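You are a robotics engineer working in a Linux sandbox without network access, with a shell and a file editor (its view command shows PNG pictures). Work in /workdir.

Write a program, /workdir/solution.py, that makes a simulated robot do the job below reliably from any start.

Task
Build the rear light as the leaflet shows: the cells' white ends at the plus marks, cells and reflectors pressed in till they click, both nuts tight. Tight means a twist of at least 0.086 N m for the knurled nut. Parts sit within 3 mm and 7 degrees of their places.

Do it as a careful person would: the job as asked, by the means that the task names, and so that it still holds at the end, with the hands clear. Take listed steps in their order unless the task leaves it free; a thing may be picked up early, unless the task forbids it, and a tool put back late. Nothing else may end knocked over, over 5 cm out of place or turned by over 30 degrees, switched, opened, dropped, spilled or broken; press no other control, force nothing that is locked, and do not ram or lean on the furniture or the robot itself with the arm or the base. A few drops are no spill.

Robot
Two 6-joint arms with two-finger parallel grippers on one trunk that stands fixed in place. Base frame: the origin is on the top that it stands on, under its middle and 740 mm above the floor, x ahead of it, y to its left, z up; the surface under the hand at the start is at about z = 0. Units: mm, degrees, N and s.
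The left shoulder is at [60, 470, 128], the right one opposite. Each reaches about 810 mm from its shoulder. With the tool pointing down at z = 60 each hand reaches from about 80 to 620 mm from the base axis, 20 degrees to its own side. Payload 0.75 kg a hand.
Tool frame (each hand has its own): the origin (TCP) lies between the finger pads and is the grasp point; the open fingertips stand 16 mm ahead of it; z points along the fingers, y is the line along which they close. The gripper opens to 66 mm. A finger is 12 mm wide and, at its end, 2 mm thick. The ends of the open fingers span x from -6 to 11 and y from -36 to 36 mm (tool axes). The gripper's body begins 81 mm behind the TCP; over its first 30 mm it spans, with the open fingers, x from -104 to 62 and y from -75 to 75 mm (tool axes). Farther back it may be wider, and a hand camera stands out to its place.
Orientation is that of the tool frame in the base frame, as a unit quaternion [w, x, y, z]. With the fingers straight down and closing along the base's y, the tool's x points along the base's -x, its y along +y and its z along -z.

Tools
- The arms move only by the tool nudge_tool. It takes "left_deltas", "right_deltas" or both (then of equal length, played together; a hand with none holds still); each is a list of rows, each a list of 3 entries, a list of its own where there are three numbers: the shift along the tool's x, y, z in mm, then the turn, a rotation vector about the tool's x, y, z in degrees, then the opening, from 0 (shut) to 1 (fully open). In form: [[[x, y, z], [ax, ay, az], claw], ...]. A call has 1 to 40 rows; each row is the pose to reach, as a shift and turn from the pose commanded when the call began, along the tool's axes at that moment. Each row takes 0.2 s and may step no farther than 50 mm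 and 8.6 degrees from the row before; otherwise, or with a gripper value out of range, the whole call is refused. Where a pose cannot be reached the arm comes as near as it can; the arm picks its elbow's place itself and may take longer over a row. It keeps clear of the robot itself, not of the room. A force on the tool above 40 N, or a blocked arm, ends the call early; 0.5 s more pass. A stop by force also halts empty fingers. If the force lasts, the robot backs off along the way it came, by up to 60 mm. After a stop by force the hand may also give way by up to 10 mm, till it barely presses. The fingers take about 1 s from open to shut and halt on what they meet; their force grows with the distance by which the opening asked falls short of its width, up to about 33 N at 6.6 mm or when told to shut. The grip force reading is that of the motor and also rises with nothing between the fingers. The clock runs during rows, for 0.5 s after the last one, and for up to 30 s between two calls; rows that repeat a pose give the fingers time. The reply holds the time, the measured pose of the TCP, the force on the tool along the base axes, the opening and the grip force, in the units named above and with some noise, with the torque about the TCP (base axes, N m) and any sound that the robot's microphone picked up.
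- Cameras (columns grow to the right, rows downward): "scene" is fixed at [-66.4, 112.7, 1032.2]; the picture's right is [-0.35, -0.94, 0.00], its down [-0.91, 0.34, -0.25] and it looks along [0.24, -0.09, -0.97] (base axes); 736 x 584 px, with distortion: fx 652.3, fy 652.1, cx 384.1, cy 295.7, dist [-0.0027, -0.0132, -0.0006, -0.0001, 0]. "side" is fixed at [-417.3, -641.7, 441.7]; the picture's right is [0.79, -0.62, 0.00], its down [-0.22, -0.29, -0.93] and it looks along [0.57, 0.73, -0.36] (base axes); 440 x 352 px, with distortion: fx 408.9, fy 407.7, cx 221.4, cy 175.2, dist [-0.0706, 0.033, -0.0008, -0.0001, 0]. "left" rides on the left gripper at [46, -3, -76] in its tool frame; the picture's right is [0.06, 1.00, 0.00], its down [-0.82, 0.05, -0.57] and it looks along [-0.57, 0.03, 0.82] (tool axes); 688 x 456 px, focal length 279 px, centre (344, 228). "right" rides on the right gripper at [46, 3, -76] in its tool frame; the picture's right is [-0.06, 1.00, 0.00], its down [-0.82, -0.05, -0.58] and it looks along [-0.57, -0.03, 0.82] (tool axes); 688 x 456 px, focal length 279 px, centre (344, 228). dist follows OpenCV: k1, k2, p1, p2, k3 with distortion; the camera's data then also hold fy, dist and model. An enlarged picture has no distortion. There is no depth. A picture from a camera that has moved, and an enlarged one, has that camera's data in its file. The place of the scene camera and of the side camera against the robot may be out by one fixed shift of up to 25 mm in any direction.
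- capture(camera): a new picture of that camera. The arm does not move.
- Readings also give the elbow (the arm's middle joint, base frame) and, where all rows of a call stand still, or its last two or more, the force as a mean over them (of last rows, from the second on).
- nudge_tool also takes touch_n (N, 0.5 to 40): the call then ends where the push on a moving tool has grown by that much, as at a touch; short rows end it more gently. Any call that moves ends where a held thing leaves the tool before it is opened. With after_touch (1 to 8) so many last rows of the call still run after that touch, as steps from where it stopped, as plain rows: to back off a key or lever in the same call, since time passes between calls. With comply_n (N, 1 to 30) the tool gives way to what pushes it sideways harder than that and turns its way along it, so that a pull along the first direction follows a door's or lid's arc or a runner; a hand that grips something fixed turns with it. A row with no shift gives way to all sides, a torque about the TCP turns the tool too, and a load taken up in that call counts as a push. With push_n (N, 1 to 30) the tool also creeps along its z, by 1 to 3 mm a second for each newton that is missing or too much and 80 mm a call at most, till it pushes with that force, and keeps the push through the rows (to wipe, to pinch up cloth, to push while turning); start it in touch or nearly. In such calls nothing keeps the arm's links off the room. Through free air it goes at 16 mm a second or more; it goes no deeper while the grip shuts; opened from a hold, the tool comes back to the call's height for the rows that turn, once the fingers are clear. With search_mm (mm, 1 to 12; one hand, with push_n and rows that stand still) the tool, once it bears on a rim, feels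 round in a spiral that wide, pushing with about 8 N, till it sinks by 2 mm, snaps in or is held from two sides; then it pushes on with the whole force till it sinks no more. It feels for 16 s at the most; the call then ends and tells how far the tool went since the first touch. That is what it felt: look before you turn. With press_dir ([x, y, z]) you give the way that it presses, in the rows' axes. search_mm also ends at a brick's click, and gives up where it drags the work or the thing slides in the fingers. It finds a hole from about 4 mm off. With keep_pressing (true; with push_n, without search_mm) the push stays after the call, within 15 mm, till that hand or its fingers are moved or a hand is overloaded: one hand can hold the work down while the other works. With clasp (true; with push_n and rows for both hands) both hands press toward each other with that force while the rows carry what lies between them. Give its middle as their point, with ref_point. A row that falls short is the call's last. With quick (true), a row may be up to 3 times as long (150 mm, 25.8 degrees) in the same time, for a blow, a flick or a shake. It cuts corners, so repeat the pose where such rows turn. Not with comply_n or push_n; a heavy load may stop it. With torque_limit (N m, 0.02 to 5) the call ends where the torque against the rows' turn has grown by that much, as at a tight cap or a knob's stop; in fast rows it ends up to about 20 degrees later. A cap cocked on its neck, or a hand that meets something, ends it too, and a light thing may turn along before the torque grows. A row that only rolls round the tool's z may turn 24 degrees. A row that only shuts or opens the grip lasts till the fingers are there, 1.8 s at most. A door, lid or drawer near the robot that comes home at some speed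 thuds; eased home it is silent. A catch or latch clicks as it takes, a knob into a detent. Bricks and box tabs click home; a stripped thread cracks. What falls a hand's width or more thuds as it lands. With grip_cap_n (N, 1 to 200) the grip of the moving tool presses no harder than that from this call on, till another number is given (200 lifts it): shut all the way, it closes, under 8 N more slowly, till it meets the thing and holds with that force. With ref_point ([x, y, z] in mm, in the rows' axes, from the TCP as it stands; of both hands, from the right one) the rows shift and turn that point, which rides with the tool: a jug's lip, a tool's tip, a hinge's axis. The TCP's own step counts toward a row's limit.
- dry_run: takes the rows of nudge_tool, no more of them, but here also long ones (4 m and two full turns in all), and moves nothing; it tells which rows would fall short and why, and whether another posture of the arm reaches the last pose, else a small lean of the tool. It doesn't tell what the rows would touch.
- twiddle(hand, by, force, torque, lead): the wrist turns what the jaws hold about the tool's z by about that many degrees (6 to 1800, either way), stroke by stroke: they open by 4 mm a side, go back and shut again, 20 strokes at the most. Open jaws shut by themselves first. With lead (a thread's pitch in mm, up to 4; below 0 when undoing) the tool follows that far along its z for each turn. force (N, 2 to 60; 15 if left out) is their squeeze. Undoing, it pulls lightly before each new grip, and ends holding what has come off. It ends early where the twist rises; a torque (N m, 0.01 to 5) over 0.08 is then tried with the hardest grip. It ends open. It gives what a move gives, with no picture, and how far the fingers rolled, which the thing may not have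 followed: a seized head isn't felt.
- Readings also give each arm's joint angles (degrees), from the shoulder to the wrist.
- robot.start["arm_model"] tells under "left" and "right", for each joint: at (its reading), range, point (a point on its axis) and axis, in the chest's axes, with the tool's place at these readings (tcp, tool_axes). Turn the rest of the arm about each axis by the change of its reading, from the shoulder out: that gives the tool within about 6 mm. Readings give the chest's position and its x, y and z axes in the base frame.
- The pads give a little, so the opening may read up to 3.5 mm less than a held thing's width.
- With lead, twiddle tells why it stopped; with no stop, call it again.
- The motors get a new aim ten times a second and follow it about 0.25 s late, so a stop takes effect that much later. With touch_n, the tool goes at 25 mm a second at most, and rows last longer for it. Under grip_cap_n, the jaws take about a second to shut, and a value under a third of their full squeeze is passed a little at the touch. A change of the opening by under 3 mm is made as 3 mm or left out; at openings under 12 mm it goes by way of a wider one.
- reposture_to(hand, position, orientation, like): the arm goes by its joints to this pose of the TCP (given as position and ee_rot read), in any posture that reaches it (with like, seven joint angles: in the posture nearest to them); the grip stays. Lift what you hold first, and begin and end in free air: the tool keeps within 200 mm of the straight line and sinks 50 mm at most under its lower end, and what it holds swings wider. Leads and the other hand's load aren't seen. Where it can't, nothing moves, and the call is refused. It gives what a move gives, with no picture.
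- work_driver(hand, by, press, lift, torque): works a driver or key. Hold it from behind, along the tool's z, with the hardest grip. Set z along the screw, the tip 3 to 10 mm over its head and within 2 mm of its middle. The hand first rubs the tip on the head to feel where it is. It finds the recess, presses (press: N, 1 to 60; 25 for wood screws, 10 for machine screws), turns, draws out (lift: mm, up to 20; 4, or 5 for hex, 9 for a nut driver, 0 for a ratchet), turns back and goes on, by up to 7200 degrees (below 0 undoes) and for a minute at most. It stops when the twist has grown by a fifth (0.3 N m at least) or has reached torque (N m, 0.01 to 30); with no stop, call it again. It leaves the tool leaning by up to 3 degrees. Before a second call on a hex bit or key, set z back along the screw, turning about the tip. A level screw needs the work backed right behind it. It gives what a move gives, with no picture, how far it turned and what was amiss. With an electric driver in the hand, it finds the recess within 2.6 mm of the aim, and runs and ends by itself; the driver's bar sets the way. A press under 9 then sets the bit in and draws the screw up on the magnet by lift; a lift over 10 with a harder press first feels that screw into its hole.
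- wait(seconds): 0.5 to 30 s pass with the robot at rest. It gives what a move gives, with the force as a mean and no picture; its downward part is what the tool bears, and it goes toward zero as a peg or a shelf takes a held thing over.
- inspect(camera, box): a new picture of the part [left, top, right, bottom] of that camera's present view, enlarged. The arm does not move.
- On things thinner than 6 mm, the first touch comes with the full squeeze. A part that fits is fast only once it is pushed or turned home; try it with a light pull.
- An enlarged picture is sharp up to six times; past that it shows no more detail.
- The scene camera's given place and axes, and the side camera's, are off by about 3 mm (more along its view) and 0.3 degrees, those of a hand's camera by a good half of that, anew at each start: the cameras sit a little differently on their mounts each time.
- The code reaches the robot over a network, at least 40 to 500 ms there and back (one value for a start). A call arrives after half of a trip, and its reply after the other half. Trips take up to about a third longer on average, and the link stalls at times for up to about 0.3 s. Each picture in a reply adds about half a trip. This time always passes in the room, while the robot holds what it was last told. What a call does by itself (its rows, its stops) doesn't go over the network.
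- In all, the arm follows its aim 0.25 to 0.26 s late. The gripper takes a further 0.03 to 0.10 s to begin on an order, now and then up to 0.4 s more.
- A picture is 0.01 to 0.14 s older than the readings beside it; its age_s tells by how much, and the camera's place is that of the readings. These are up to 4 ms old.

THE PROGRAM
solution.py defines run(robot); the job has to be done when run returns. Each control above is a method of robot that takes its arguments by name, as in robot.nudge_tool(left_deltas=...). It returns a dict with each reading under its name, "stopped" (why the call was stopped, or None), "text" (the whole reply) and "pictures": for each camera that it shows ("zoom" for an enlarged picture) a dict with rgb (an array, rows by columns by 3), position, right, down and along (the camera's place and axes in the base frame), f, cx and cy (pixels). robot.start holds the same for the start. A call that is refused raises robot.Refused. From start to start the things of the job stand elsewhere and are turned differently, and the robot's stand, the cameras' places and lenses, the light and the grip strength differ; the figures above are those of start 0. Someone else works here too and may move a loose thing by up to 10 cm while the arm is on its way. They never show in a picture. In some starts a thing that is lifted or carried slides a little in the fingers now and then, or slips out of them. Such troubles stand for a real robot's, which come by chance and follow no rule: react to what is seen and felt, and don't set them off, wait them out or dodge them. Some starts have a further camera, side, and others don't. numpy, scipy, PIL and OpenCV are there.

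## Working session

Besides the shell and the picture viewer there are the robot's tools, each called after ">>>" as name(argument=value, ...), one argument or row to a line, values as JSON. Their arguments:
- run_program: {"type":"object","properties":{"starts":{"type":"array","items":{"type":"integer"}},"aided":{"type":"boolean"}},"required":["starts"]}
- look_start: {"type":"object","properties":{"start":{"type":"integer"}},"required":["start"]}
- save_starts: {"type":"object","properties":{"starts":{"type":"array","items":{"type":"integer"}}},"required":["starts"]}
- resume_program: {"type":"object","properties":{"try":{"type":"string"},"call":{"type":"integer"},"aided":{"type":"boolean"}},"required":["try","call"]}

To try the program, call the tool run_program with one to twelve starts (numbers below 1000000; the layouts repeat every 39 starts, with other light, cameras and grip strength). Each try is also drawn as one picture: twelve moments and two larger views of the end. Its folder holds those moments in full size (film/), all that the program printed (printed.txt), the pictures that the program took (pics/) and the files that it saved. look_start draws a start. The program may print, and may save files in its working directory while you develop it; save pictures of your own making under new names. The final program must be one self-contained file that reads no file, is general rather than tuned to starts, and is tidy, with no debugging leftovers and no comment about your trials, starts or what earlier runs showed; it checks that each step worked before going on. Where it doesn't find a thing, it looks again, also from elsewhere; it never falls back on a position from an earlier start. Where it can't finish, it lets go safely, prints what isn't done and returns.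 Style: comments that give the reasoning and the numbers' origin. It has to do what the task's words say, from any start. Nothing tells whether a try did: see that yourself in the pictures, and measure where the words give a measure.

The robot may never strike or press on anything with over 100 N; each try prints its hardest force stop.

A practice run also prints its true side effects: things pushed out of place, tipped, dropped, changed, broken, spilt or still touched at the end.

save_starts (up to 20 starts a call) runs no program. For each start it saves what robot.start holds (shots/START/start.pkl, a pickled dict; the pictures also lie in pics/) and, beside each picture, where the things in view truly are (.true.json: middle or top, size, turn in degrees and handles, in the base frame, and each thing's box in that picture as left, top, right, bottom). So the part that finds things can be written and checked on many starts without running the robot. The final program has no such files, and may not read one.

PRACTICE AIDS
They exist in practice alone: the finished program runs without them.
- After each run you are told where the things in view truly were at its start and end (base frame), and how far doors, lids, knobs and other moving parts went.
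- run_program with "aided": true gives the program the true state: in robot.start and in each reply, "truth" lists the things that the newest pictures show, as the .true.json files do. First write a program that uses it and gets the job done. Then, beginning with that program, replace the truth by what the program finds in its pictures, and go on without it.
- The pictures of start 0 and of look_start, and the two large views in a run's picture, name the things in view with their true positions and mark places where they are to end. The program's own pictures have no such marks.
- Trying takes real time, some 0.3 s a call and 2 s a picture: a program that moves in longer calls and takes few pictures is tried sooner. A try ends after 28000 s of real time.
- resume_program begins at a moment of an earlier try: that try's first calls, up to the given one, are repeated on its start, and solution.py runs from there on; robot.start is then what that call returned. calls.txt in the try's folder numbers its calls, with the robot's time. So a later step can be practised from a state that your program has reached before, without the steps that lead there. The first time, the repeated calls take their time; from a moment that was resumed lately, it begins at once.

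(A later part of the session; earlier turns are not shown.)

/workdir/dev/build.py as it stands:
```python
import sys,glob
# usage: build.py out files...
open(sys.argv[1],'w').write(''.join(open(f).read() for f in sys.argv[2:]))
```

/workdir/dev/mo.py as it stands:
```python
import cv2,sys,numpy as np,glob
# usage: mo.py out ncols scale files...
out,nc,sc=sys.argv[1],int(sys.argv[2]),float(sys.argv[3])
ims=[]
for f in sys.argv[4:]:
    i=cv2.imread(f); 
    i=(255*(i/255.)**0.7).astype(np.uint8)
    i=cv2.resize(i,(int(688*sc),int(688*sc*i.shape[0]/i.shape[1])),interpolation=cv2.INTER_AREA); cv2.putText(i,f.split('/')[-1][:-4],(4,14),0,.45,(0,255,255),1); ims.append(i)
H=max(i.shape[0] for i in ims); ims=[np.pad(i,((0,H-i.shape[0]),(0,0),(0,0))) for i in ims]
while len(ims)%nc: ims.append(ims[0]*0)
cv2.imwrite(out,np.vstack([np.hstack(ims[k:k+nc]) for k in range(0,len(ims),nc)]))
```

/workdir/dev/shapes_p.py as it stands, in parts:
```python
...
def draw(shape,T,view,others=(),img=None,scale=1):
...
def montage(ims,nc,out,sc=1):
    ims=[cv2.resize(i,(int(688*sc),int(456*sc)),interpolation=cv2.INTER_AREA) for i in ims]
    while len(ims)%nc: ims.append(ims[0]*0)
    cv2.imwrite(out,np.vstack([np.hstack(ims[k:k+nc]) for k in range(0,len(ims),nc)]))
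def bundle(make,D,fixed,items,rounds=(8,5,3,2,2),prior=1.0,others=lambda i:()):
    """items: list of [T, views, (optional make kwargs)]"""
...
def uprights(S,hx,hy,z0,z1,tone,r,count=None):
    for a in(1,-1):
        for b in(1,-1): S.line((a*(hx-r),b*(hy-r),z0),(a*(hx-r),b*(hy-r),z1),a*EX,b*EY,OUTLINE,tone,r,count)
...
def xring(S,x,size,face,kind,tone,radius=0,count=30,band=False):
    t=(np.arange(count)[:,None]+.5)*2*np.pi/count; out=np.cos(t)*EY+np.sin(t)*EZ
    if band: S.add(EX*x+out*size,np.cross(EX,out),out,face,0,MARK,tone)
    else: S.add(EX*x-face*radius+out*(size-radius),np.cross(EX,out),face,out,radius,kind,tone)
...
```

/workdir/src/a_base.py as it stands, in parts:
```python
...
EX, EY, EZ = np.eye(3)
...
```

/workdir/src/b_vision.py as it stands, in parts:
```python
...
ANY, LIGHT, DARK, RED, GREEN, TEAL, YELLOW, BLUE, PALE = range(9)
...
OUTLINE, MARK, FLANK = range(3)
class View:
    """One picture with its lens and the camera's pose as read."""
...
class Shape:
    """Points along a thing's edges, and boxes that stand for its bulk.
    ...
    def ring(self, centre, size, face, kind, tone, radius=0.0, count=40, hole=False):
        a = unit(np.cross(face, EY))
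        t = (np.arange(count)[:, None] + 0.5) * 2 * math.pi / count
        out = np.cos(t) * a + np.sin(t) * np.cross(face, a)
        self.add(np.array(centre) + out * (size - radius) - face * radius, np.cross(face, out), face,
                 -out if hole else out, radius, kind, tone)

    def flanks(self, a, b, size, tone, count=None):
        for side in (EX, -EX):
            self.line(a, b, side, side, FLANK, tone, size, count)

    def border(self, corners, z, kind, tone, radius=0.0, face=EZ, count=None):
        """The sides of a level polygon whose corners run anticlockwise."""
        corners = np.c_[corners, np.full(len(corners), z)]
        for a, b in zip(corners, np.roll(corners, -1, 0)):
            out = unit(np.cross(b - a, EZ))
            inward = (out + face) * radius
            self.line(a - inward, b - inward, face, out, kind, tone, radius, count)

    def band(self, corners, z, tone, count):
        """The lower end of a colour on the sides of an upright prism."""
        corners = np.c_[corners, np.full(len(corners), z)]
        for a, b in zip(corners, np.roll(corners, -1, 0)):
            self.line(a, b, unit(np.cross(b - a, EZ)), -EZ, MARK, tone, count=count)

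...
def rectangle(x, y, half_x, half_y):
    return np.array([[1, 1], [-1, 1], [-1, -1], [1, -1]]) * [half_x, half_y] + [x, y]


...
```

```bash
cd /workdir; cut -c1-330 runs/016_start1/printed.txt | grep -v "sight holder share 0.[89]"
```

```text
===== diode board [np.float64(0.3)]
   [1] find_mount other share 1.00 n 116 strain 1.6 moved [ 1.13 -0.31  2.59 -0.07 -0.02  0.02]
   [7] sight board share 0.89 n 145 strain 0.6 moved [-1.2  -0.13  0.93  0.14  0.07 -0.13]
   [8] sight board share 0.81 n 131 strain 0.8 moved [ 0.14 -0.32  0.59  0.31  0.05 -0.01]
   come_down True calls 8 miss [0.71 1.12 0.42]
   [9] check_hand board share 0.87 n 125 strain 0.8 moved [ 0.17 -0.33 -0.12  0.22 -0.31  0.52]
held left [ 1.71  0.15 16.55] [  -0.13    0.1  -179.93] 33.3
   [10] check_hand board share 0.84 n 120 strain 0.1 moved [ 0.01  0.01 -0.03  0.05 -0.05 -0.01]
   come_down True calls 14 miss [0.15 0.14 0.16]
   part [-0.04 -0.15 40.24 -0.13 -0.01  0.09] F [ 0.7 -2.2  4.4] tool [  -1.72    0.08   56.76   -0.19   -0.38 -179.82]
   sink 12.0: part [ 0.49 -0.38 28.54 -0.03 -0.08  0.16] F [ 0.91 -2.95  7.39] open 33.3
   sink 3.0: part [ 0.59 -0.54 28.27 -0.12 -0.12  0.16] F [ 1.47 -3.25 13.66] open 33.3
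   [13] seated board share 0.69 n 111 strain 1.7 moved [-1.73  0.06  1.04  0.73 -2.15  2.34]
seated [-0.07  1.17 27.5   0.3  -0.74 -3.01]
===== mirror cup [0.0]
   [14] sight cup share 0.79 n 56 strain 1.4 moved [ 1.96 -1.8   0.5   0.24  0.    0.04]
   [15] sight cup share 0.97 n 123 strain 0.1 moved [-0.27  0.19  0.04  0.01 -0.01 -0.01]
   come_down True calls 2 miss [ 0.28 -0.35  0.44]
   [16] check_hand cup share 1.00 n 89 strain 0.8 moved [ 0.21 -1.08 -0.29 -0.05  0.1   0.04]
held left [ 1.39  0.14 17.21] [-0.12 -0.14  0.16] 22.9
   [17] check_hand cup share 0.98 n 87 strain 0.1 moved [ 0.03 -0.03  0.09 -0.14  0.08  0.05]
   come_down True calls 7 miss [0.34 1.41 0.27]
   part [-0.18 -0.29 46.21 -0.2  -0.18 -0.03] F [  4.4 -13.8  -0.9] tool [ 1.21 -0.33 63.51 -0.43  0.1   0.13]
   sink 7.0: part [ 0.17 -0.45 42.94 -0.6  -0.32 -0.  ] F [ 3.66 -9.69  0.88] open 22.9
   sink 3.0: part [ 0.26 -1.03 42.15 -0.83 -0.4  -0.01] F [ 3.12 -7.8   2.03] open 22.9
   [20] seated cup share 1.00 n 126 strain 2.4 moved [ 1.88 -2.5   3.02  0.18  0.71  0.49]
seated [-0.18  0.87 38.36  0.02 -0.16 -0.01]
===== cell [np.float64(2.2), np.float64(2.2)]
   [21] sight cell share 0.84 n 90 strain 0.8 moved [-0.46 -1.42 -0.45  4.21  0.51 -0.28]
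   [22] sight cell share 0.85 n 91 strain 1.5 moved [-0.01 -0.97  4.1  -0.   -0.11  0.14]
   come_down True calls 7 miss [ 0.91 -0.43  0.16]
   [23] check_hand cell share 0.78 n 59 strain 1.5 moved [ 0.22 -1.72  1.12  1.38  0.04  0.08]
held left [ 3.05  0.18 13.78] [  2.12  -0.07 179.75] 12.7
   [24] check_hand cell share 0.68 n 51 strain 0.3 moved [-0.07 -0.04  0.37 -0.26 -0.11  0.08]
   [25] sight holder share 0.76 n 283 strain 0.8 moved [-0.15 -0.15  0.05 -0.02  0.01 -0.07]
   come_down True calls 5 miss [0.03 0.59 0.23]
   part [ 0.02 37.98 49.09 11.9  -0.12 -0.16] F [-0.3 -1.7  4.5] tool [ -2.62  35.21  62.97   1.52 -18.53 178.88]
   sink 4.0: part [-0.02 38.63 44.57 11.9  -0.12 -0.18] F [ 0.42 -2.01  4.19] open 12.7
   sink 3.0: part [-0.17 38.39 42.55 11.79 -0.06 -0.16] F [ 0.94 -3.79  6.2 ] open 12.7
   sink 2.0: part [-0.17 38.38 42.25 11.75 -0.07 -0.16] F [ 1.32 -3.9   8.7 ] open 12.7
   sink 2.0: part [-0.07 38.35 42.04 11.71 -0.08 -0.16] F [-0.14  0.42  9.44] open 12.7
   sink 2.0: part [ 0.14 38.27 41.64 11.64 -0.07 -0.12] F [ 0.03 -0.52 12.43] open 12.7
   sink 2.0: part [ 0.31 38.13 39.23 11.6  -0.08 -0.22] F [-0.72  0.18 13.19] open 12.7
   t 195.9 REPLY None | heard: snap
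   sink 2.0: part [ 0.29 38.11 37.05 11.62 -0.07 -0.24] F [-0.05  0.71 12.78] open 12.7
   sink 2.0: part [ 0.29 38.12 36.96 11.63 -0.07 -0.14] F [-0.05 -0.67 17.47] open 12.7
   sink 2.0: part [ 0.28 38.12 36.86 11.63 -0.07 -0.14] F [-2.08  5.55 17.83] open 12.7
   [26] sight holder share 0.73 n 375 strain 0.7 moved [-0.05  0.23  0.06 -0.03  0.   -0.04]
   [27] seated cell share 0.85 n 82 strain 1.6 moved [-0.11  1.42 -1.45 -3.57 -0.39  0.17]
seated [ 0.01 37.72 39.04 11.62  3.53 -0.05]
===== cell [np.float64(1.8)]
   [28] sight cell share 0.87 n 93 strain 1.3 moved [ 0.5  -1.98  2.67  2.4   0.4  -0.3 ]
   [29] sight cell share 0.81 n 87 strain 0.5 moved [-0.07  0.23 -0.46 -2.63 -0.27  0.13]
   come_down True calls 12 miss [0.41 0.07 0.15]
   [30] check_hand cell share 0.75 n 57 strain 2.1 moved [ 0.23 -1.71  2.56 -0.02 -0.02  0.09]
held left [ 1.59  0.23 15.08] [   0.16   -0.2  -179.73] 12.7
   [31] check_hand cell share 0.82 n 62 strain 0.1 moved [ 0.05 -0.01 -0.01 -0.02  0.07  0.01]
   [32] sight holder share 0.76 n 272 strain 1.1 moved [ 0.04 -0.34 -0.29  0.04 -0.08 -0.03]
   come_down True calls 2 miss [0.4  0.01 0.43]
   part [ -0.01 -37.6   48.51 -12.13  -0.23   0.33] F [ 1.1 -2.1  4.2] tool [  -1.73  -34.22   63.2     0.5   -18.66 -178.44]
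   sink 4.0: part [  0.09 -38.12  43.83 -12.1   -0.24   0.36] F [ 0.69 -2.1   4.54] open 12.7
   sink 3.0: part [  0.22 -38.18  41.7  -12.15  -0.24  -0.04] F [ 0.86 -1.75  6.98] open 12.7
   sink 2.0: part [  0.22 -38.09  41.6  -12.13  -0.24  -0.14] F [-0.76  2.17  7.64] open 12.7
   sink 2.0: part [  0.21 -38.19  41.41 -12.19  -0.26  -0.13] F [-0.06  1.93 10.5 ] open 12.7
   sink 2.0: part [  0.21 -38.22  41.02 -12.2   -0.28  -0.23] F [-0.27  2.43 11.9 ] open 12.7
   sink 2.0: part [  0.35 -38.45  40.33 -12.37  -0.3   -0.44] F [-0.72  2.87 14.39] open 12.7
   sink 2.0: part [ -0.01 -38.33  38.21 -12.46  -0.29  -0.77] F [-0.36  2.33 13.35] open 12.7
   sink 2.0: part [ -0.03 -38.33  37.73 -12.49  -0.31  -0.87] F [-0.34  2.79 15.94] open 12.7
   sink 2.0: part [  0.16 -38.54  37.35 -12.54  -0.34  -0.85] F [-0.39  3.26 17.26] open 12.7
   [33] sight holder share 0.75 n 398 strain 0.8 moved [ 0.05  0.08  0.04  0.05 -0.06  0.02]
   [34] seated cell share 0.83 n 89 strain 2.6 moved [ 0.07  2.43 -3.55  4.41 -0.08  0.73]
seated [  0.35 -37.82  41.68 -12.57  -4.82  -1.16]
===== cover [5.8]
   [35] find_mount other share 1.00 n 116 strain 2.1 moved [-2.43  0.4   2.46 -0.02 -0.03  0.06]
   [37] sight holder share 0.77 n 492 strain 1.7 moved [ 0.43 -0.97 -0.92  0.08  0.09 -0.01]
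   [38] sight holder share 0.77 n 527 strain 0.8 moved [ 0.45 -0.15 -0.21  0.07  0.04 -0.03]
   [40] sight holder share 0.73 n 436 strain 1.8 moved [-0.04 -1.    0.21  0.06  0.07  0.04]
   [41] sight cover share 0.78 n 151 strain 1.9 moved [ 0.19 -2.66  0.13 -0.01  0.16  0.09]
   [42] sight cover share 0.73 n 141 strain 1.6 moved [ 0.19 -0.68  1.13 -0.34  0.21  0.03]
   come_down True calls 10 miss [ 1.04 -0.44  0.51]
   [43] check_hand cover share 0.71 n 121 strain 1.0 moved [ 0.19 -0.48  1.09 -0.88  0.39 -0.1 ]
held right [-3.83  0.18 21.3 ] [  0.18  -0.3  -90.01] 56.9
   [44] check_hand cover share 0.77 n 136 strain 1.4 moved [-0.13  1.05  1.55  0.35 -0.22  0.13]
   [45] sight holder share 0.00 n 0 strain 0.0 moved [0. 0. 0. 0. 0. 0.]
   come_down True calls 8 miss [ 0.35 -0.61  0.24]
   part [ -0.23  -0.27  66.09   0.1   -0.28 179.86] F [0.1 3.  3.1] tool [-0.24 -5.93 88.03  0.24 -0.13 90.08]
   sink 4.0: part [ -0.2   -0.54  60.92   0.13  -0.18 179.85] F [0.48 2.83 3.93] open 56.9
   sink 4.0: part [ -0.26  -0.88  57.24   0.11  -0.21 179.84] F [0.65 2.54 4.03] open 56.9
   sink 5.0: part [ -0.2   -0.99  51.63   0.14  -0.1  179.83] F [0.24 1.41 3.89] open 56.9
   sink 5.0: part [ -0.1   -0.77  47.85  -0.03  -0.22 179.89] F [1.42 5.4  6.97] open 56.9
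   sink 5.0: part [  0.35   0.17  43.62  -0.21  -0.77 179.87] F [0.87 3.85 4.52] open 56.9
   sink 4.0: part [  0.93   0.36  39.73  -0.38  -0.8  179.89] F [1.04 4.06 4.71] open 56.9
   sink 3.0: part [  0.86   0.34  37.44  -0.39  -0.83 179.99] F [0.62 3.52 5.23] open 56.9
   sink 2.0: part [   0.77    0.35   36.43    0.39    0.84 -179.89] F [0.78 3.87 7.05] open 56.9
   sink 2.0: part [   0.78    0.34   36.03    0.4     0.89 -179.89] F [ 0.78  3.8  10.01] open 56.9
   [46] sight holder share 0.25 n 165 strain 1.0 moved [ 0.24 -0.03  0.22  0.07 -0.05  0.01]
   [47] seated cover share 0.91 n 176 strain 0.6 moved [-0.12 -0.59 -0.49  0.98  0.09  0.15]
seated [   0.86   -0.44   36.12    0.06   -0.64 -179.97]
===== knurled nut [np.float64(2.1), np.float64(2.1)]
   [48] sight nut share 0.90 n 85 strain 0.3 moved [-0.39 -0.24  0.12  0.    0.03  0.03]
   [49] sight nut share 0.97 n 91 strain 0.5 moved [ 0.22 -0.2   0.49  0.03  0.    0.01]
   come_down True calls 5 miss [ 0.66 -0.49  0.4 ]
   [50] check_hand nut share 0.94 n 59 strain 0.2 moved [ 0.03 -0.19  0.03  0.63  0.1   0.07]
held right [ 0.52  0.04 21.41] [ 0.    0.65 -0.1 ] 16.9
   [51] check_hand nut share 0.87 n 55 strain 0.3 moved [-0.02 -0.03  0.45 -0.27 -0.04 -0.02]
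   [52] sight holder share 0.46 n 171 strain 0.7 moved [-0.14 -0.1   0.04 -0.01  0.03  0.06]
   come_down True calls 5 miss [0.34 0.35 0.26]
   part [ 0.23 60.75 67.25 -0.14  0.05 59.79] F [-1.6 -7.8  0.6] tool [ 0.32 60.91 89.04  0.12 -0.26 59.69]
   sink 2.0: part [ 0.36 61.48 65.72 -0.03 -0.06 60.09] F [-0.1  -0.47  3.12] open 16.9
   sink 2.0: part [ 0.26 61.34 64.52 -0.09  0.01 60.1 ] F [0.93 2.84 4.28] open 16.9
   sink 2.0: part [ 0.36 61.21 62.42 -0.11  0.02 60.09] F [1.32 6.48 5.17] open 16.9
   t 426.5 REPLY the arm has no room for the strokes | fingers rolled: 174.0 / strokes: 5 / stopped: the arm has no room for the strokes
   tool [   0.28   59.71   84.79   -0.23   -0.1  -100.  ] 16.6 [-2.7 -4.6  0.4]
   [53] sight holder share 0.49 n 329 strain 1.5 moved [0.11 0.01 0.62 0.14 0.06 0.01]
   [54] seated nut share 0.65 n 62 strain 1.3 moved [ 0.33  2.08 -1.    0.17  0.38  0.26]
seated [ 0.06 59.82 57.4   0.06 -0.49  0.  ]
===== knurled nut [0.1]
   [55] sight nut share 0.98 n 92 strain 0.5 moved [-0.98 -0.47  0.21 -0.04 -0.02 -0.  ]
   [56] sight nut share 0.97 n 91 strain 0.5 moved [ 0.25  0.05  0.58  0.08 -0.01  0.  ]
   come_down True calls 15 miss [1.01 0.24 0.32]
   [57] check_hand nut share 0.51 n 31 strain 0.5 moved [ 0.05 -0.3   0.16  1.72 -0.09 -0.08]
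held right [-0.28  0.06 20.24] [-0.38  1.95  0.21] 16.6
   [58] check_hand nut share 0.72 n 44 strain 0.2 moved [-0.01  0.05  0.3  -0.61  0.03  0.03]
   [59] sight holder share 0.48 n 284 strain 2.1 moved [-0.36  0.6  -0.54 -0.07  0.1  -0.  ]
   come_down True calls 5 miss [ 0.32 -0.24  0.14]
   part [  0.08 -60.69  66.66  -0.08   0.12  -0.03] F [2.  1.8 4.7] tool [ -0.85 -60.56  87.11  -0.46  -1.22   0.19]
   sink 2.0: part [  0.21 -60.9   64.57  -0.08   0.11  -0.04] F [0.26 1.97 4.17] open 16.6
   sink 2.0: part [  0.64 -60.75  62.7   -0.03   0.11   0.  ] F [-0.04  2.11  4.56] open 16.6
   sink 2.0: part [  1.09 -60.56  59.74  -0.03  -0.21   0.04] F [0.76 2.77 5.29] open 16.6
   t 519.0 REPLY the arm has no room for the strokes | fingers rolled: 225.0 / strokes: 6 / stopped: the arm has no room for the strokes
   tool [  0.16 -60.85  80.23   0.53  -1.58 -78.29] 16.9 [2.7 6.4 0.6]
   [60] sight holder share 0.55 n 191 strain 1.6 moved [-0.33  0.6  -0.19 -0.   -0.03 -0.04]
   [61] seated nut share 0.65 n 62 strain 1.6 moved [ 0.14  2.5  -1.82  0.27 -0.14 -0.1 ]
seated [  0.24 -61.91  58.26   0.23   0.22  -0.  ]
===== reflector [0.3, 0.3]
   [62] sight reflector share 0.80 n 80 strain 2.2 moved [-1.87 -0.35  2.6  -0.02  0.13 -0.07]
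   [63] sight reflector share 0.98 n 98 strain 2.2 moved [ 0.41 -0.86  2.19  0.14  0.   -0.03]
   come_down True calls 7 miss [0.4  0.35 0.6 ]
   [64] check_hand reflector share 0.86 n 61 strain 0.7 moved [ 0.   -0.42 -0.48  2.07  0.15  0.32]
held right [ 1.71  0.04 19.05] [ -2.01   1.09 -90.62] 42.9
   [65] check_hand reflector share 0.87 n 61 strain 0.4 moved [-0.12  0.05 -0.36  0.19 -0.31 -0.16]
   [66] sight holder share 0.40 n 114 strain 0.9 moved [ 0.33 -0.13 -0.12  0.01  0.07  0.04]
   come_down False calls 24 miss [1.46 0.69 0.27]
   part [ -1.42  32.66  60.59   0.28  -0.27 179.91] F [1.  5.8 3.4] tool [-1.49 33.77 79.38  1.8  -1.9  89.32]
   sink 2.0: part [  -1.54   33.05   60.06   -0.1     0.4  -179.82] F [1.37 5.14 3.82] open 42.9
   sink 2.0: part [  -1.31   33.53   58.95   -0.03    0.64 -179.83] F [1.49 3.51 4.22] open 42.9
   sink 2.0: part [  -1.08   34.27   57.73    0.07    0.82 -179.81] F [0.99 2.09 4.46] open 42.9
   sink 2.0: part [  -1.37   34.14   56.64    0.06    0.82 -179.69] F [1.63 6.76 9.57] open 42.9
   sink 2.0: part [  -1.23   34.3    56.2     0.13    1.02 -179.7 ] F [ 2.31  8.23 10.81] open 42.9
   sink 2.0: part [  -1.19   35.13   55.99    0.2     1.32 -179.69] F [ 1.87  8.19 13.71] open 42.9
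   sink 2.0: part [  -1.03   35.91   55.95    0.31    1.7  -179.68] F [ 1.65  7.21 14.56] open 42.9
   [67] sight holder share 0.44 n 228 strain 1.6 moved [ 0.61 -0.27  0.24 -0.02  0.03  0.06]
   [68] seated reflector share 0.85 n 85 strain 1.4 moved [ 0.04 -1.03 -1.72  1.76  0.12  0.49]
seated [  -1.66   34.22   55.1    -0.52   -1.21 -179.87]
===== reflector [0.0]
   [69] sight reflector share 0.81 n 81 strain 1.1 moved [-2.43  0.46  1.19  0.02  0.09 -0.13]
   [70] sight reflector share 1.00 n 100 strain 1.8 moved [ 0.08 -0.62  1.68  0.14 -0.03  0.01]
   come_down True calls 6 miss [0.19 1.44 0.25]
   [71] check_hand reflector share 1.00 n 70 strain 0.6 moved [-0.04 -0.12 -0.35  1.76 -0.4  -0.17]
held right [ 1.76 -0.03 18.22] [ -1.45   1.65 -90.02] 42.9
   [72] check_hand reflector share 0.80 n 56 strain 0.3 moved [-0.02  0.04 -0.13 -0.04  0.23  0.01]
   [73] sight holder share 0.51 n 303 strain 0.7 moved [ 0.19 -0.19  0.05  0.06  0.06  0.03]
   come_down True calls 15 miss [0.3  0.8  0.24]
   part [  -0.11  -33.28   60.7     0.37    0.06 -179.97] F [1.1 1.9 4.3] tool [ -0.25 -32.09  78.85   1.31  -1.78  89.86]
   sink 2.0: part [  -0.18  -33.6    58.69    0.38    0.08 -179.98] F [0.89 1.92 4.63] open 42.9
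   sink 2.0: part [  -0.35  -33.9    57.3     0.38    0.1  -179.97] F [0.82 2.38 7.03] open 42.9
   sink 2.0: part [  -0.36  -33.83   57.3     0.4     0.15 -179.97] F [ 0.06 -0.68  8.95] open 42.9
   sink 2.0: part [  -0.31  -33.38   57.08    0.46    0.35 -179.96] F [-0.15  0.16 11.2 ] open 42.9
   sink 2.0: part [  -0.45  -32.85   56.47    0.53    0.61 -179.94] F [ 0.45  1.62 14.76] open 42.9
   sink 2.0: part [  -0.39  -32.28   56.33    0.71    1.05 -179.9 ] F [ 0.93  3.34 16.88] open 42.9
   sink 2.0: part [  0.33 -30.81  56.39  -0.89  -1.72 179.94] F [ 0.49  1.51 16.59] open 42.9
   [74] sight holder share 0.51 n 434 strain 1.7 moved [ 0.56 -0.18 -0.06  0.03 -0.07 -0.04]
   [75] seated reflector share 0.75 n 75 strain 1.7 moved [-0.08 -1.61 -0.57  3.65  0.55  0.15]
seated [   0.3   -32.45   55.91   -0.3    -3.93 -179.79]
```

```bash
cd /workdir; grep -n -B3 -A3 twiddle runs/016_start1/calls.txt | cut -c1-260; head -5 runs/016_start1/calls.txt | cut -c1-200; python3 dev/mo.py dev/a.png 4 .7 runs/016_start1/fit0{22,24,27,34,42,44,46,47,51,52,54,58,61,65,68,75}.jpg
```

```text
285-285 393.6 s nudge_tool
286-286 394.8 s nudge_tool
287-287 396.0 s nudge_tool
288:288 426.5 s twiddle
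289-289 428.8 s nudge_tool
290-290 429.6 s reposture_to
291-291 430.9 s nudge_tool
--
328-328 471.1 s nudge_tool
329-329 472.3 s nudge_tool
330-330 473.5 s nudge_tool
331:331 519.0 s twiddle
332-332 521.3 s nudge_tool
333-333 522.1 s reposture_to
334-334 523.4 s nudge_tool
1 0.8 s reposture_to
2 1.6 s nudge_tool
3 6.6 s nudge_tool
4 7.4 s reposture_to
5 8.2 s nudge_tool
```

View /workdir/dev/a.png

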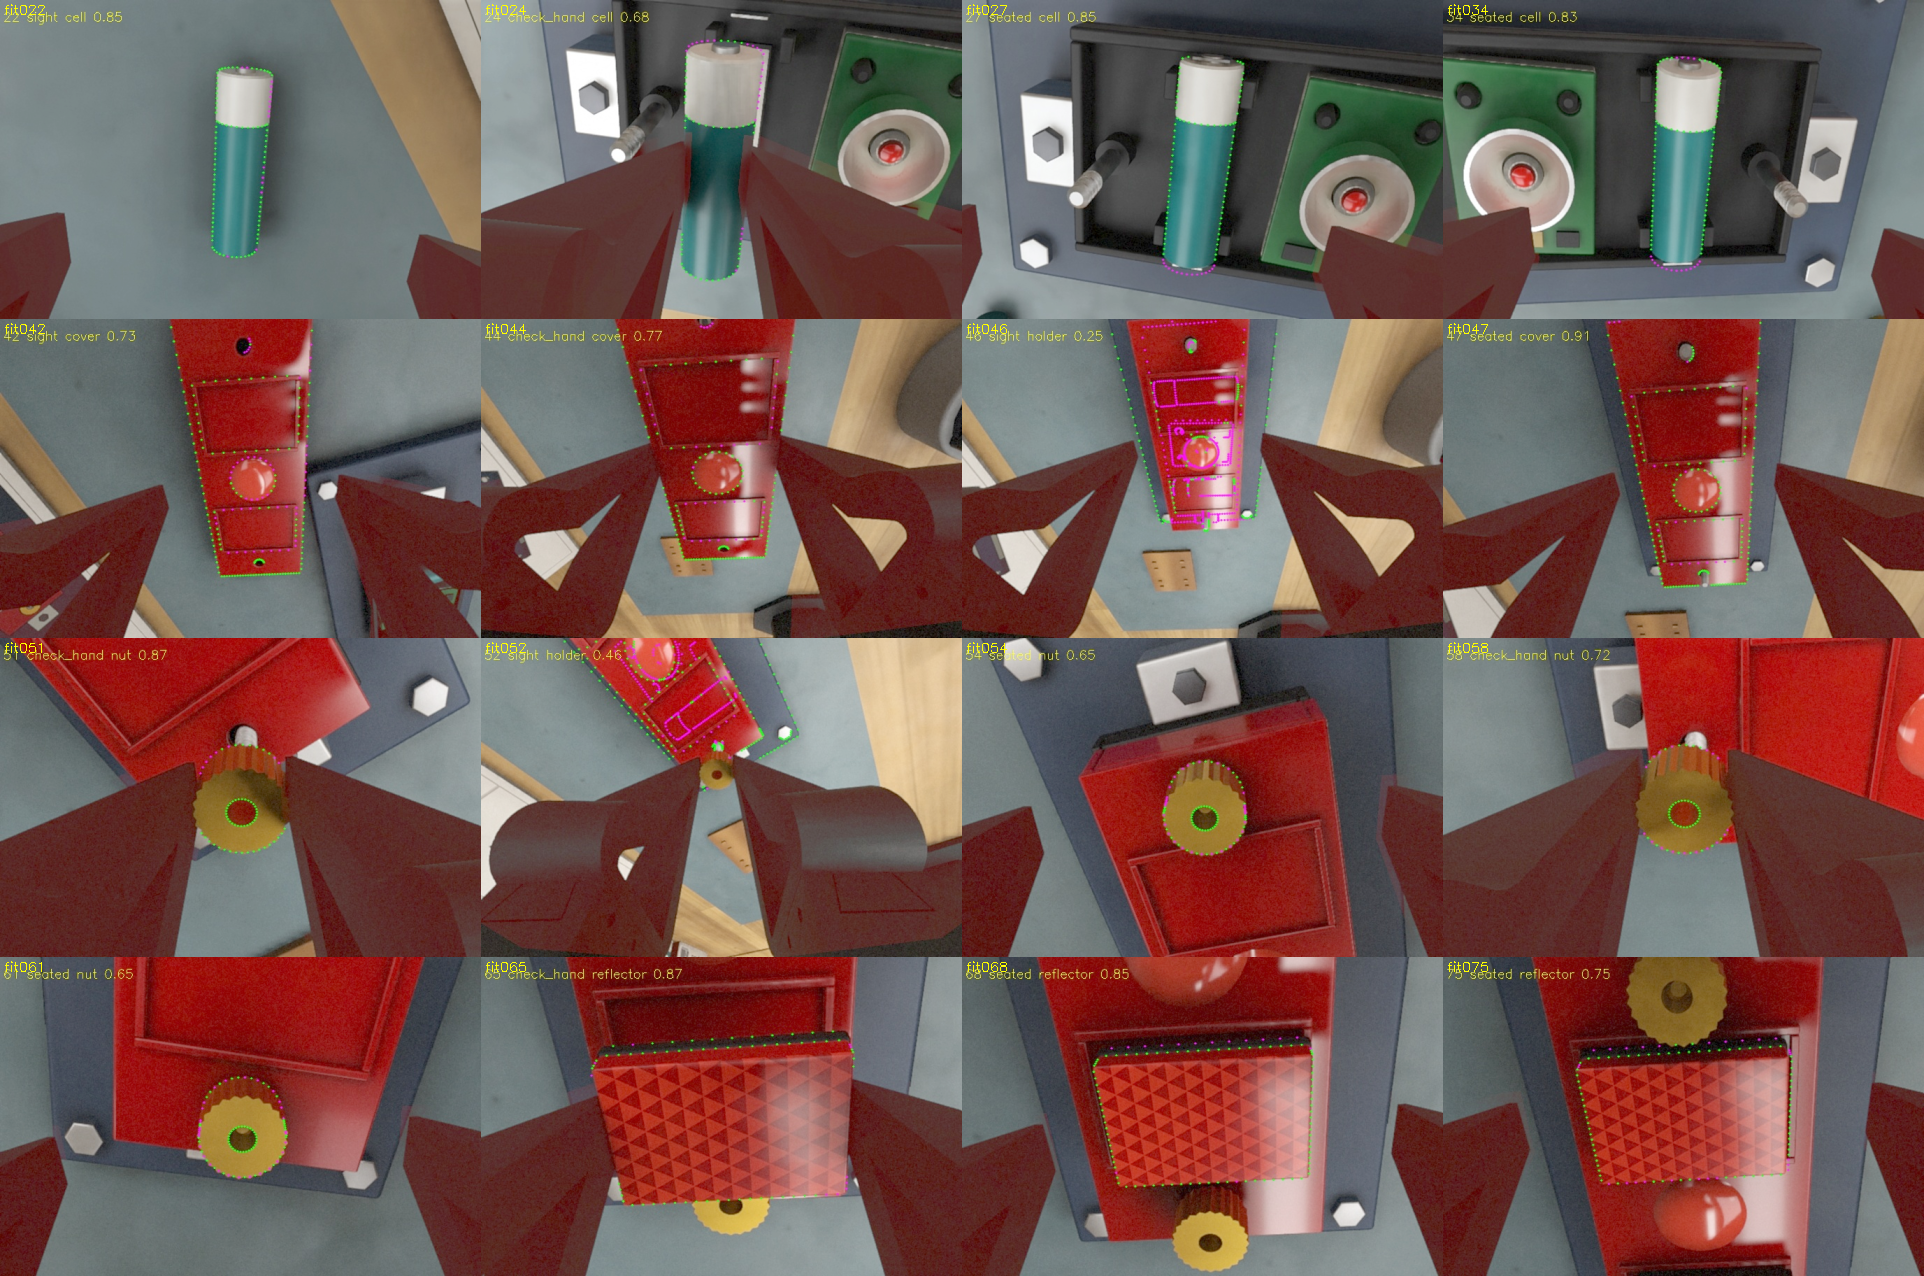

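```bash
cd /workdir/dev && cat > ba5.py <<'EOF'
from shapes_p import *; import pickle,glob,sys
np.set_printoptions(linewidth=200,suppress=True,precision=2)
def load(f):
    d=pickle.load(open(f,'rb')); im=cv2.imdecode(d['png'],-1); c=d['cam']
    v=View(dict(rgb=im[...,:3],f=d['f'],cx=d['centre'][0],cy=d['centre'][1],right=c[:3,0],down=c[:3,1],along=c[:3,2],position=c[:3,3])); v.clear=im[...,3].copy()
    oth=[]
    for b,w in d['others']: s=Shape(); s.boxes=b; oth.append((s,w))
    return d,v,oth
def cell(d):
    d=NS(**d);S=Shape()
    S.flanks(EX*-23.5,EX*11.5,d.R,TEAL,24);S.flanks(EX*13.5,EX*23,d.Rw,PALE,8)
    xring(S,d.a,d.R,-EX,OUTLINE,TEAL,d.r);xring(S,d.b,d.Rw,EX,OUTLINE,PALE,d.r2);xring(S,d.w,d.Rw,EX,MARK,TEAL,band=True)
    return S
def reflector(d):
    d=NS(**d);S=Shape(); c=rectangle(0,0,d.hx,d.hy)
    S.border(c,d.z,OUTLINE,RED,d.r,count=20); S.band(c,d.zb,RED,20)
    S.border(rectangle(0,0,d.bx,d.by),0,OUTLINE,DARK,.5,-EZ,count=12); S.uprights(d.hx,d.hy,4,9,RED,.6,4)
    return S
def cover(d):
    d=NS(**d);S=Shape(); c=rectangle(0,0,d.hx,d.hy)
    S.border(c,d.z,OUTLINE,RED,d.r,count=30);S.border(c,0,OUTLINE,RED,.3,-EZ,count=30); S.uprights(d.hx,d.hy,1,19,RED,.4,8)
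    S.ring((0,0,d.z),d.lr,EZ,MARK,ANY,count=30)
    for s in(1,-1):
        S.ring((0,s*d.sy,d.z),d.sr,EZ,OUTLINE,ANY,count=20,hole=True)
        S.border(rectangle(0,s*d.fy,d.fa,d.fb),d.fz,OUTLINE,ANY,count=14)
        S.border(rectangle(0,s*d.fy,d.ia,d.ib)[::-1],d.fz,OUTLINE,ANY,count=14)
    return S
M=dict(cell=(cell,dict(R=7,a=-25,b=24,w=12.5,r=.8,r2=.8,Rw=7.1),['R','a']),
 reflector=(reflector,dict(hx=22,hy=14.4,z=9.7,r=.8,zb=3.5,bx=22.3,by=14.7),['hx']),
 cover=(cover,dict(hx=29,hy=72,z=19.3,r=.4,sy=61,sr=3.2,lr=12.5,fy=33,fa=24.4,fb=17.2,fz=21.5,ia=22.8,ib=15.3),['hy']))
if __name__=='__main__':
    name=sys.argv[1]; make,D,fixed=M[name]; items=[]; O=[]
    for f in sorted(sum([glob.glob(f'../runs/{r}/fit*.pkl') for r in sys.argv[2:]],[])):
        d,v,oth=load(f)
        if d['name']==name and (d['f']>300 or name=='cover') and d['share']>.5: items.append([d['pose'],[v]]); O.append(oth)
    D=bundle(make,D,fixed,items,(6,6,4,3,2,2,2),others=lambda i:O[i])
    montage([draw(make(D),T,vs[0],O[i]) for i,(T,vs) in enumerate(items)][:9],3,'a.png',.9)
EOF
python3 ba5.py cell 016_start1 | tail -2; python3 ba5.py reflector 016_start1 | tail -2; python3 ba5.py cover 016_start1 | tail -2; python3 - <<'EOF'
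import cv2,glob,numpy as np
from ba5 import load
ims=[]
for n,box in ((52,None),(51,None),(54,None),(61,None)):
    d,v,o=load(f'../runs/016_start1/fit{n:03d}.pkl'); ims.append((255*(v.rgb[:,:,::-1]/255)**.6).astype(np.uint8))
for n in (27,24):
    d,v,o=load(f'../runs/016_start1/fit{n:03d}.pkl'); ims.append((255*(v.rgb[:,:,::-1]/255)**.6).astype(np.uint8))
cv2.imwrite('b.png',np.vstack([np.hstack(ims[1:4]),np.hstack([ims[0]]+ims[4:])]))
EOF
```

```text
2 agree 0.85 med 0.16
b=23.24(0.25) w=11.58(0.25) r=0.75(0.45) r2=0.91(0.24) Rw=7.06(0.03)
2 agree 0.89 med 0.1
hy=14.36(0.05) z=10.02(0.56) r=0.77(0.73) zb=4.07(0.50) bx=22.30(1.00) by=14.81(0.14)
2 agree 0.86 med 0.19
hx=29.10(0.08) z=19.94(0.72) r=0.51(0.53) sy=61.02(0.30) sr=3.11(0.10) lr=12.41(0.08) fy=32.77(0.16) fa=24.43(0.12) fb=15.68(0.27) fz=20.90(0.72) ia=22.80(1.00) ib=16.59(0.20)
```

View /workdir/dev/b.png

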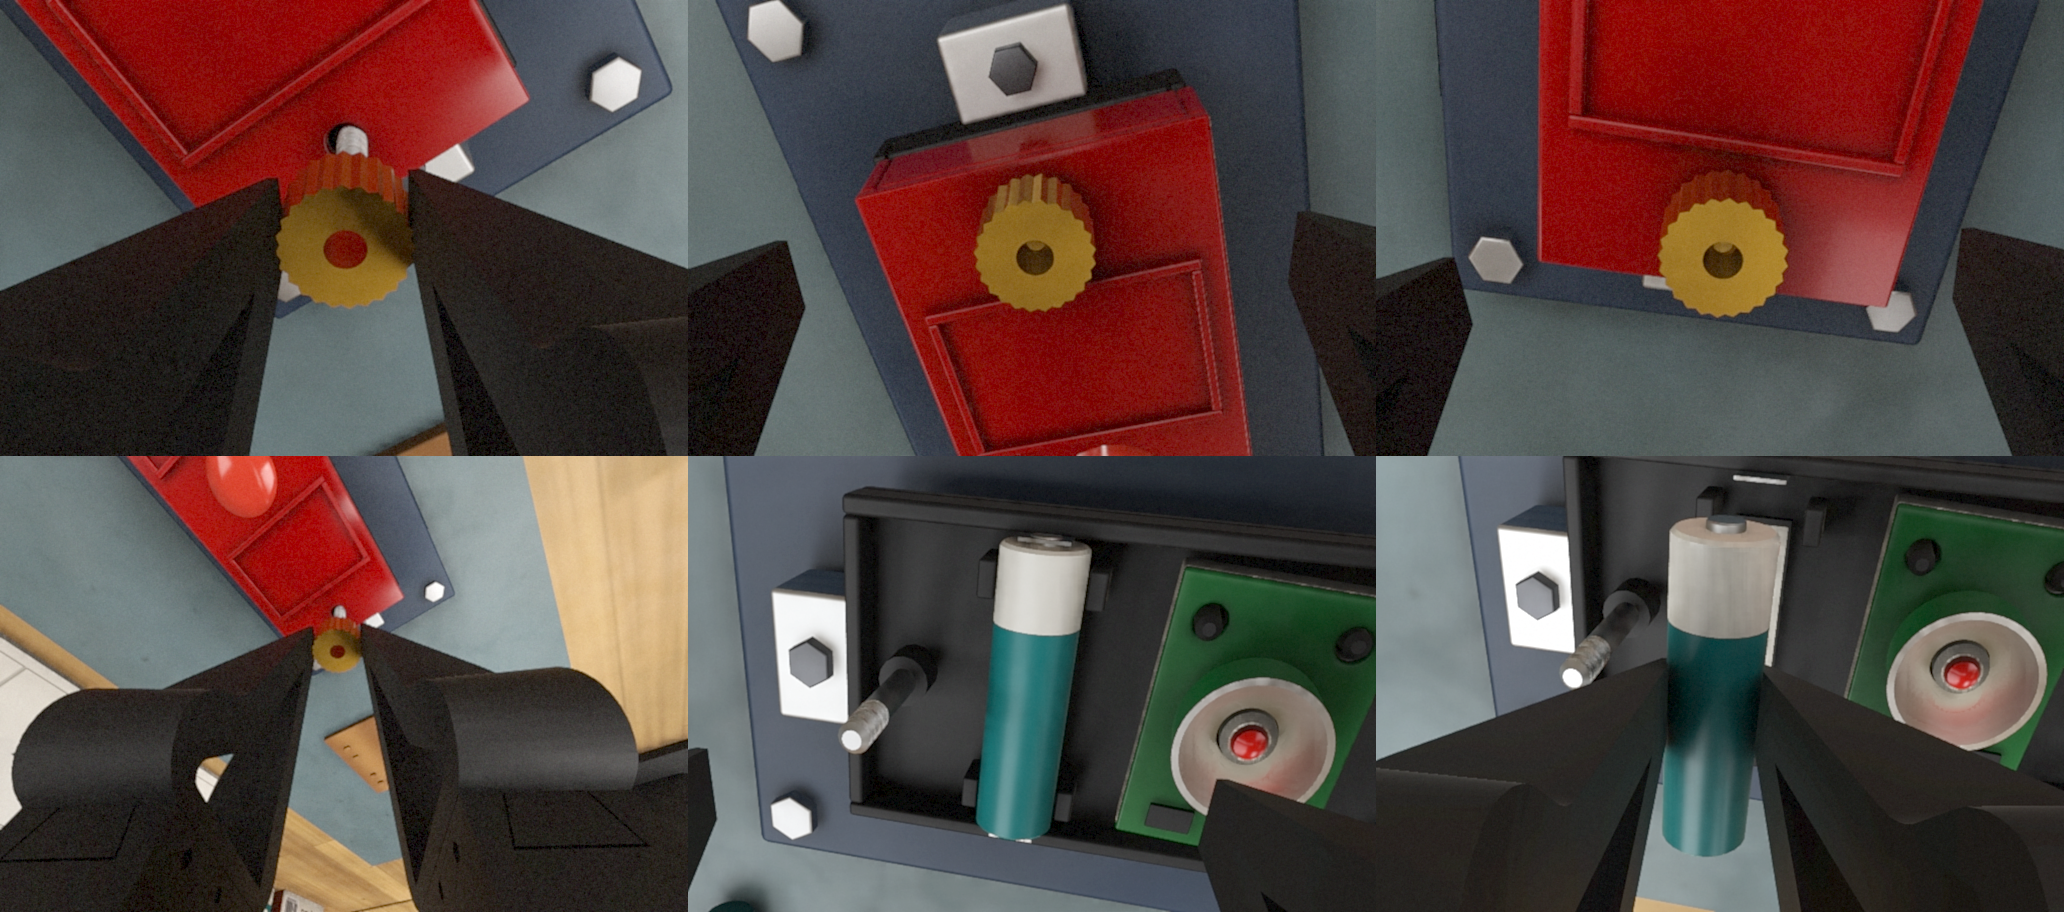

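```bash
cd /workdir && cat > dev/x2.py <<'EOF'

np.set_printoptions(linewidth=200, suppress=True, precision=2)
def show(tag, r, n="right"):
    extra = [l for l in r["text"].split("\n") if l and not l.startswith(("left_", "right_", "time", "chest"))]
    print(tag, r["time"], r[n + "_position"], "q", r[n + "_joint angles"], "o", r[n + "_opening"], r[n + "_gripper_force"], "F", r[n + "_ft_force"], "M", r[n + "_torque"], r["stopped"], extra)
def run(robot):
    show("start", robot.start)
    for kw in (dict(by=90, force=15), dict(by=180, force=15), dict(by=360, force=15, lead=0.8), dict(by=360, force=15, torque=0.12)):
        try: r = robot.twiddle(hand="right", **kw); show(str(kw), r)
        except robot.Refused as e: print("refused", e)
    print(r["text"], r.keys())
EOF
python3 dev/build.py solution.py src/a_base.py dev/x2.py
```

```text
(no output)
```

>>> resume_program(
  try="016_start1",
  call=330,
)

```text
start 1: the program ran to its end; ended at 609 s after 4 calls; force stops 0; side effects: none; picture: runs/017_start1/film.png
truly, at the start (base frame, mm): diode board middle [103.0, 253.0, 7.0], turned 53.0 degrees; mirror cup middle [328.0, 351.0, 5.0], turned 179.0 degrees; light cover middle [293.0, -103.0, 11.0], turned -103.0 degrees; battery cell middle [369.0, 57.0, 7.0], turned -38.0 degrees; prism reflector middle [52.0, -264.0, 5.0], turned -22.0 degrees; knurled nut middle [69.0, -170.0, 6.0], turned 59.0 degrees; battery cell middle [101.0, 127.0, 7.0], turned 98.0 degrees; prism reflector middle [162.0, -319.0, 5.0], turned -176.0 degrees; knurled nut middle [126.0, -125.0, 6.0], turned -46.0 degrees; rear light leaflet middle [527.0, -7.0, 133.0], turned -90.0 degrees; lens wipe box middle [610.0, 375.0, 38.0], turned -94.0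 degrees
truly, at the end (base frame, mm): diode board middle [210.0, 11.0, 37.0], turned -93.0 degrees; mirror cup middle [210.0, 11.0, 44.0], turned 176.0 degrees; light cover middle [211.0, 9.0, 49.0], turned -90.0 degrees; battery cell middle [211.0, 48.0, 39.0], turned -90.0 degrees; prism reflector middle [52.0, -264.0, 5.0], turned -22.0 degrees; knurled nut middle [210.0, -51.0, 65.0], turned 150.0 degrees; battery cell middle [211.0, -28.0, 42.0], turned -92.0 degrees; prism reflector middle [162.0, -319.0, 5.0], turned -176.0 degrees; knurled nut middle [210.0, 71.0, 67.0], turned -154.0 degrees; rear light leaflet middle [527.0, -7.0, 133.0], turned -90.0 degrees; carrier clip box middle [610.0, 500.0, 55.0], turned -88.0 degrees
start 473.5 [207.5, -41.8, 83.5] q [73.1, 21.2, 0.0, 89.0, -5.0, 67.9, 72.1] o 16.6 12.2 F [1.3, 2.9, 6.7] M [-0.19, 0.25, -0.09] None ["right joints allow a turn about the tool's z of: [100.0, -240.0]"]
{'by': 90, 'force': 15} 488.0 [207.1, -41.3, 82.0] q [73.1, 21.2, 0.0, 89.3, -5.0, 67.3, 130.4] o 27.6 0.0 F [-0.3, 2.6, -1.1] M [0.21, -0.01, -0.03] None ['fingers rolled: 90.0', 'strokes: 2']
{'by': 180, 'force': 15} 510.4 [207.9, -41.5, 81.9] q [73.1, 21.3, 0.0, 89.2, -5.2, 67.4, 130.3] o 26.5 0.1 F [2.1, 7.7, 0.8] M [-0.28, 0.16, -0.02] None ['fingers rolled: 180.0', 'strokes: 3']
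{'by': 360, 'force': 15, 'lead': 0.8} 550.7 [207.2, -42.8, 80.3] q [73.3, 21.3, 0.0, 89.5, -5.6, 67.4, 130.3] o 46.8 0.1 F [0.7, -3.0, -0.4] M [0.21, -0.03, 0.01] None ['fingers rolled: 360.0', 'strokes: 4']
{'by': 360, 'force': 15, 'torque': 0.12} 608.7 [207.7, -40.1, 78.3] q [73.2, 21.8, 0.0, 89.2, -5.3, 66.9, 136.0] o 66.0 0.0 F [2.0, 6.4, 1.8] M [-0.25, 0.15, -0.07] None ['fingers rolled: 360.0', 'strokes: 5']
time: 608.7
left_position: [299.0, 640.5, 250.9]
left_ee_rot: [0.02, 0.012, 0.999, -0.023]
left_ft_force: [-0.4, -0.7, -0.1]
left_mean force: [-0.07, 0.02, -0.08]
left_torque: [0.02, 0.02, 0.03]
left_opening: 66.0
left_gripper_force: 0.2
left_joint angles: [-37.8, -12.5, 0.0, 99.3, 3.4, 93.0, -39.1]
left_elbow: [54.9, 465.8, 434.2]
right_position: [207.7, -40.1, 78.3]
right_ee_rot: [0.037, 0.506, 0.861, 0.029]
right_ft_force: [2.0, 6.4, 1.8]
right_mean force: [1.44, 5.32, 1.58]
right_torque: [-0.25, 0.15, -0.07]
right_opening: 66.0
right_gripper_force: 0.0
right_joint angles: [73.2, 21.8, 0.0, 89.2, -5.3, 66.9, 136.0]
right_elbow: [108.1, -310.9, 385.1]
chest position: [-0.1, -0.0, 127.9]
chest axes: [[1.0, 0.0, 0.0], [0.0, 1.0, 0.0], [0.0, 0.0, 1.0]]
fingers rolled: 360.0
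strokes: 5 dict_keys(['stopped', 'text', 'time', 'left_position', 'left_ee_rot', 'left_ft_force', 'left_mean force', 'left_torque', 'left_opening', 'left_gripper_force', 'left_joint angles', 'left_elbow', 'right_position', 'right_ee_rot', 'right_ft_force', 'right_mean force', 'right_torque', 'right_opening', 'right_gripper_force', 'right_joint angles', 'right_elbow', 'chest position', 'chest axes', 'fingers rolled', 'strokes', 'pictures'])
```

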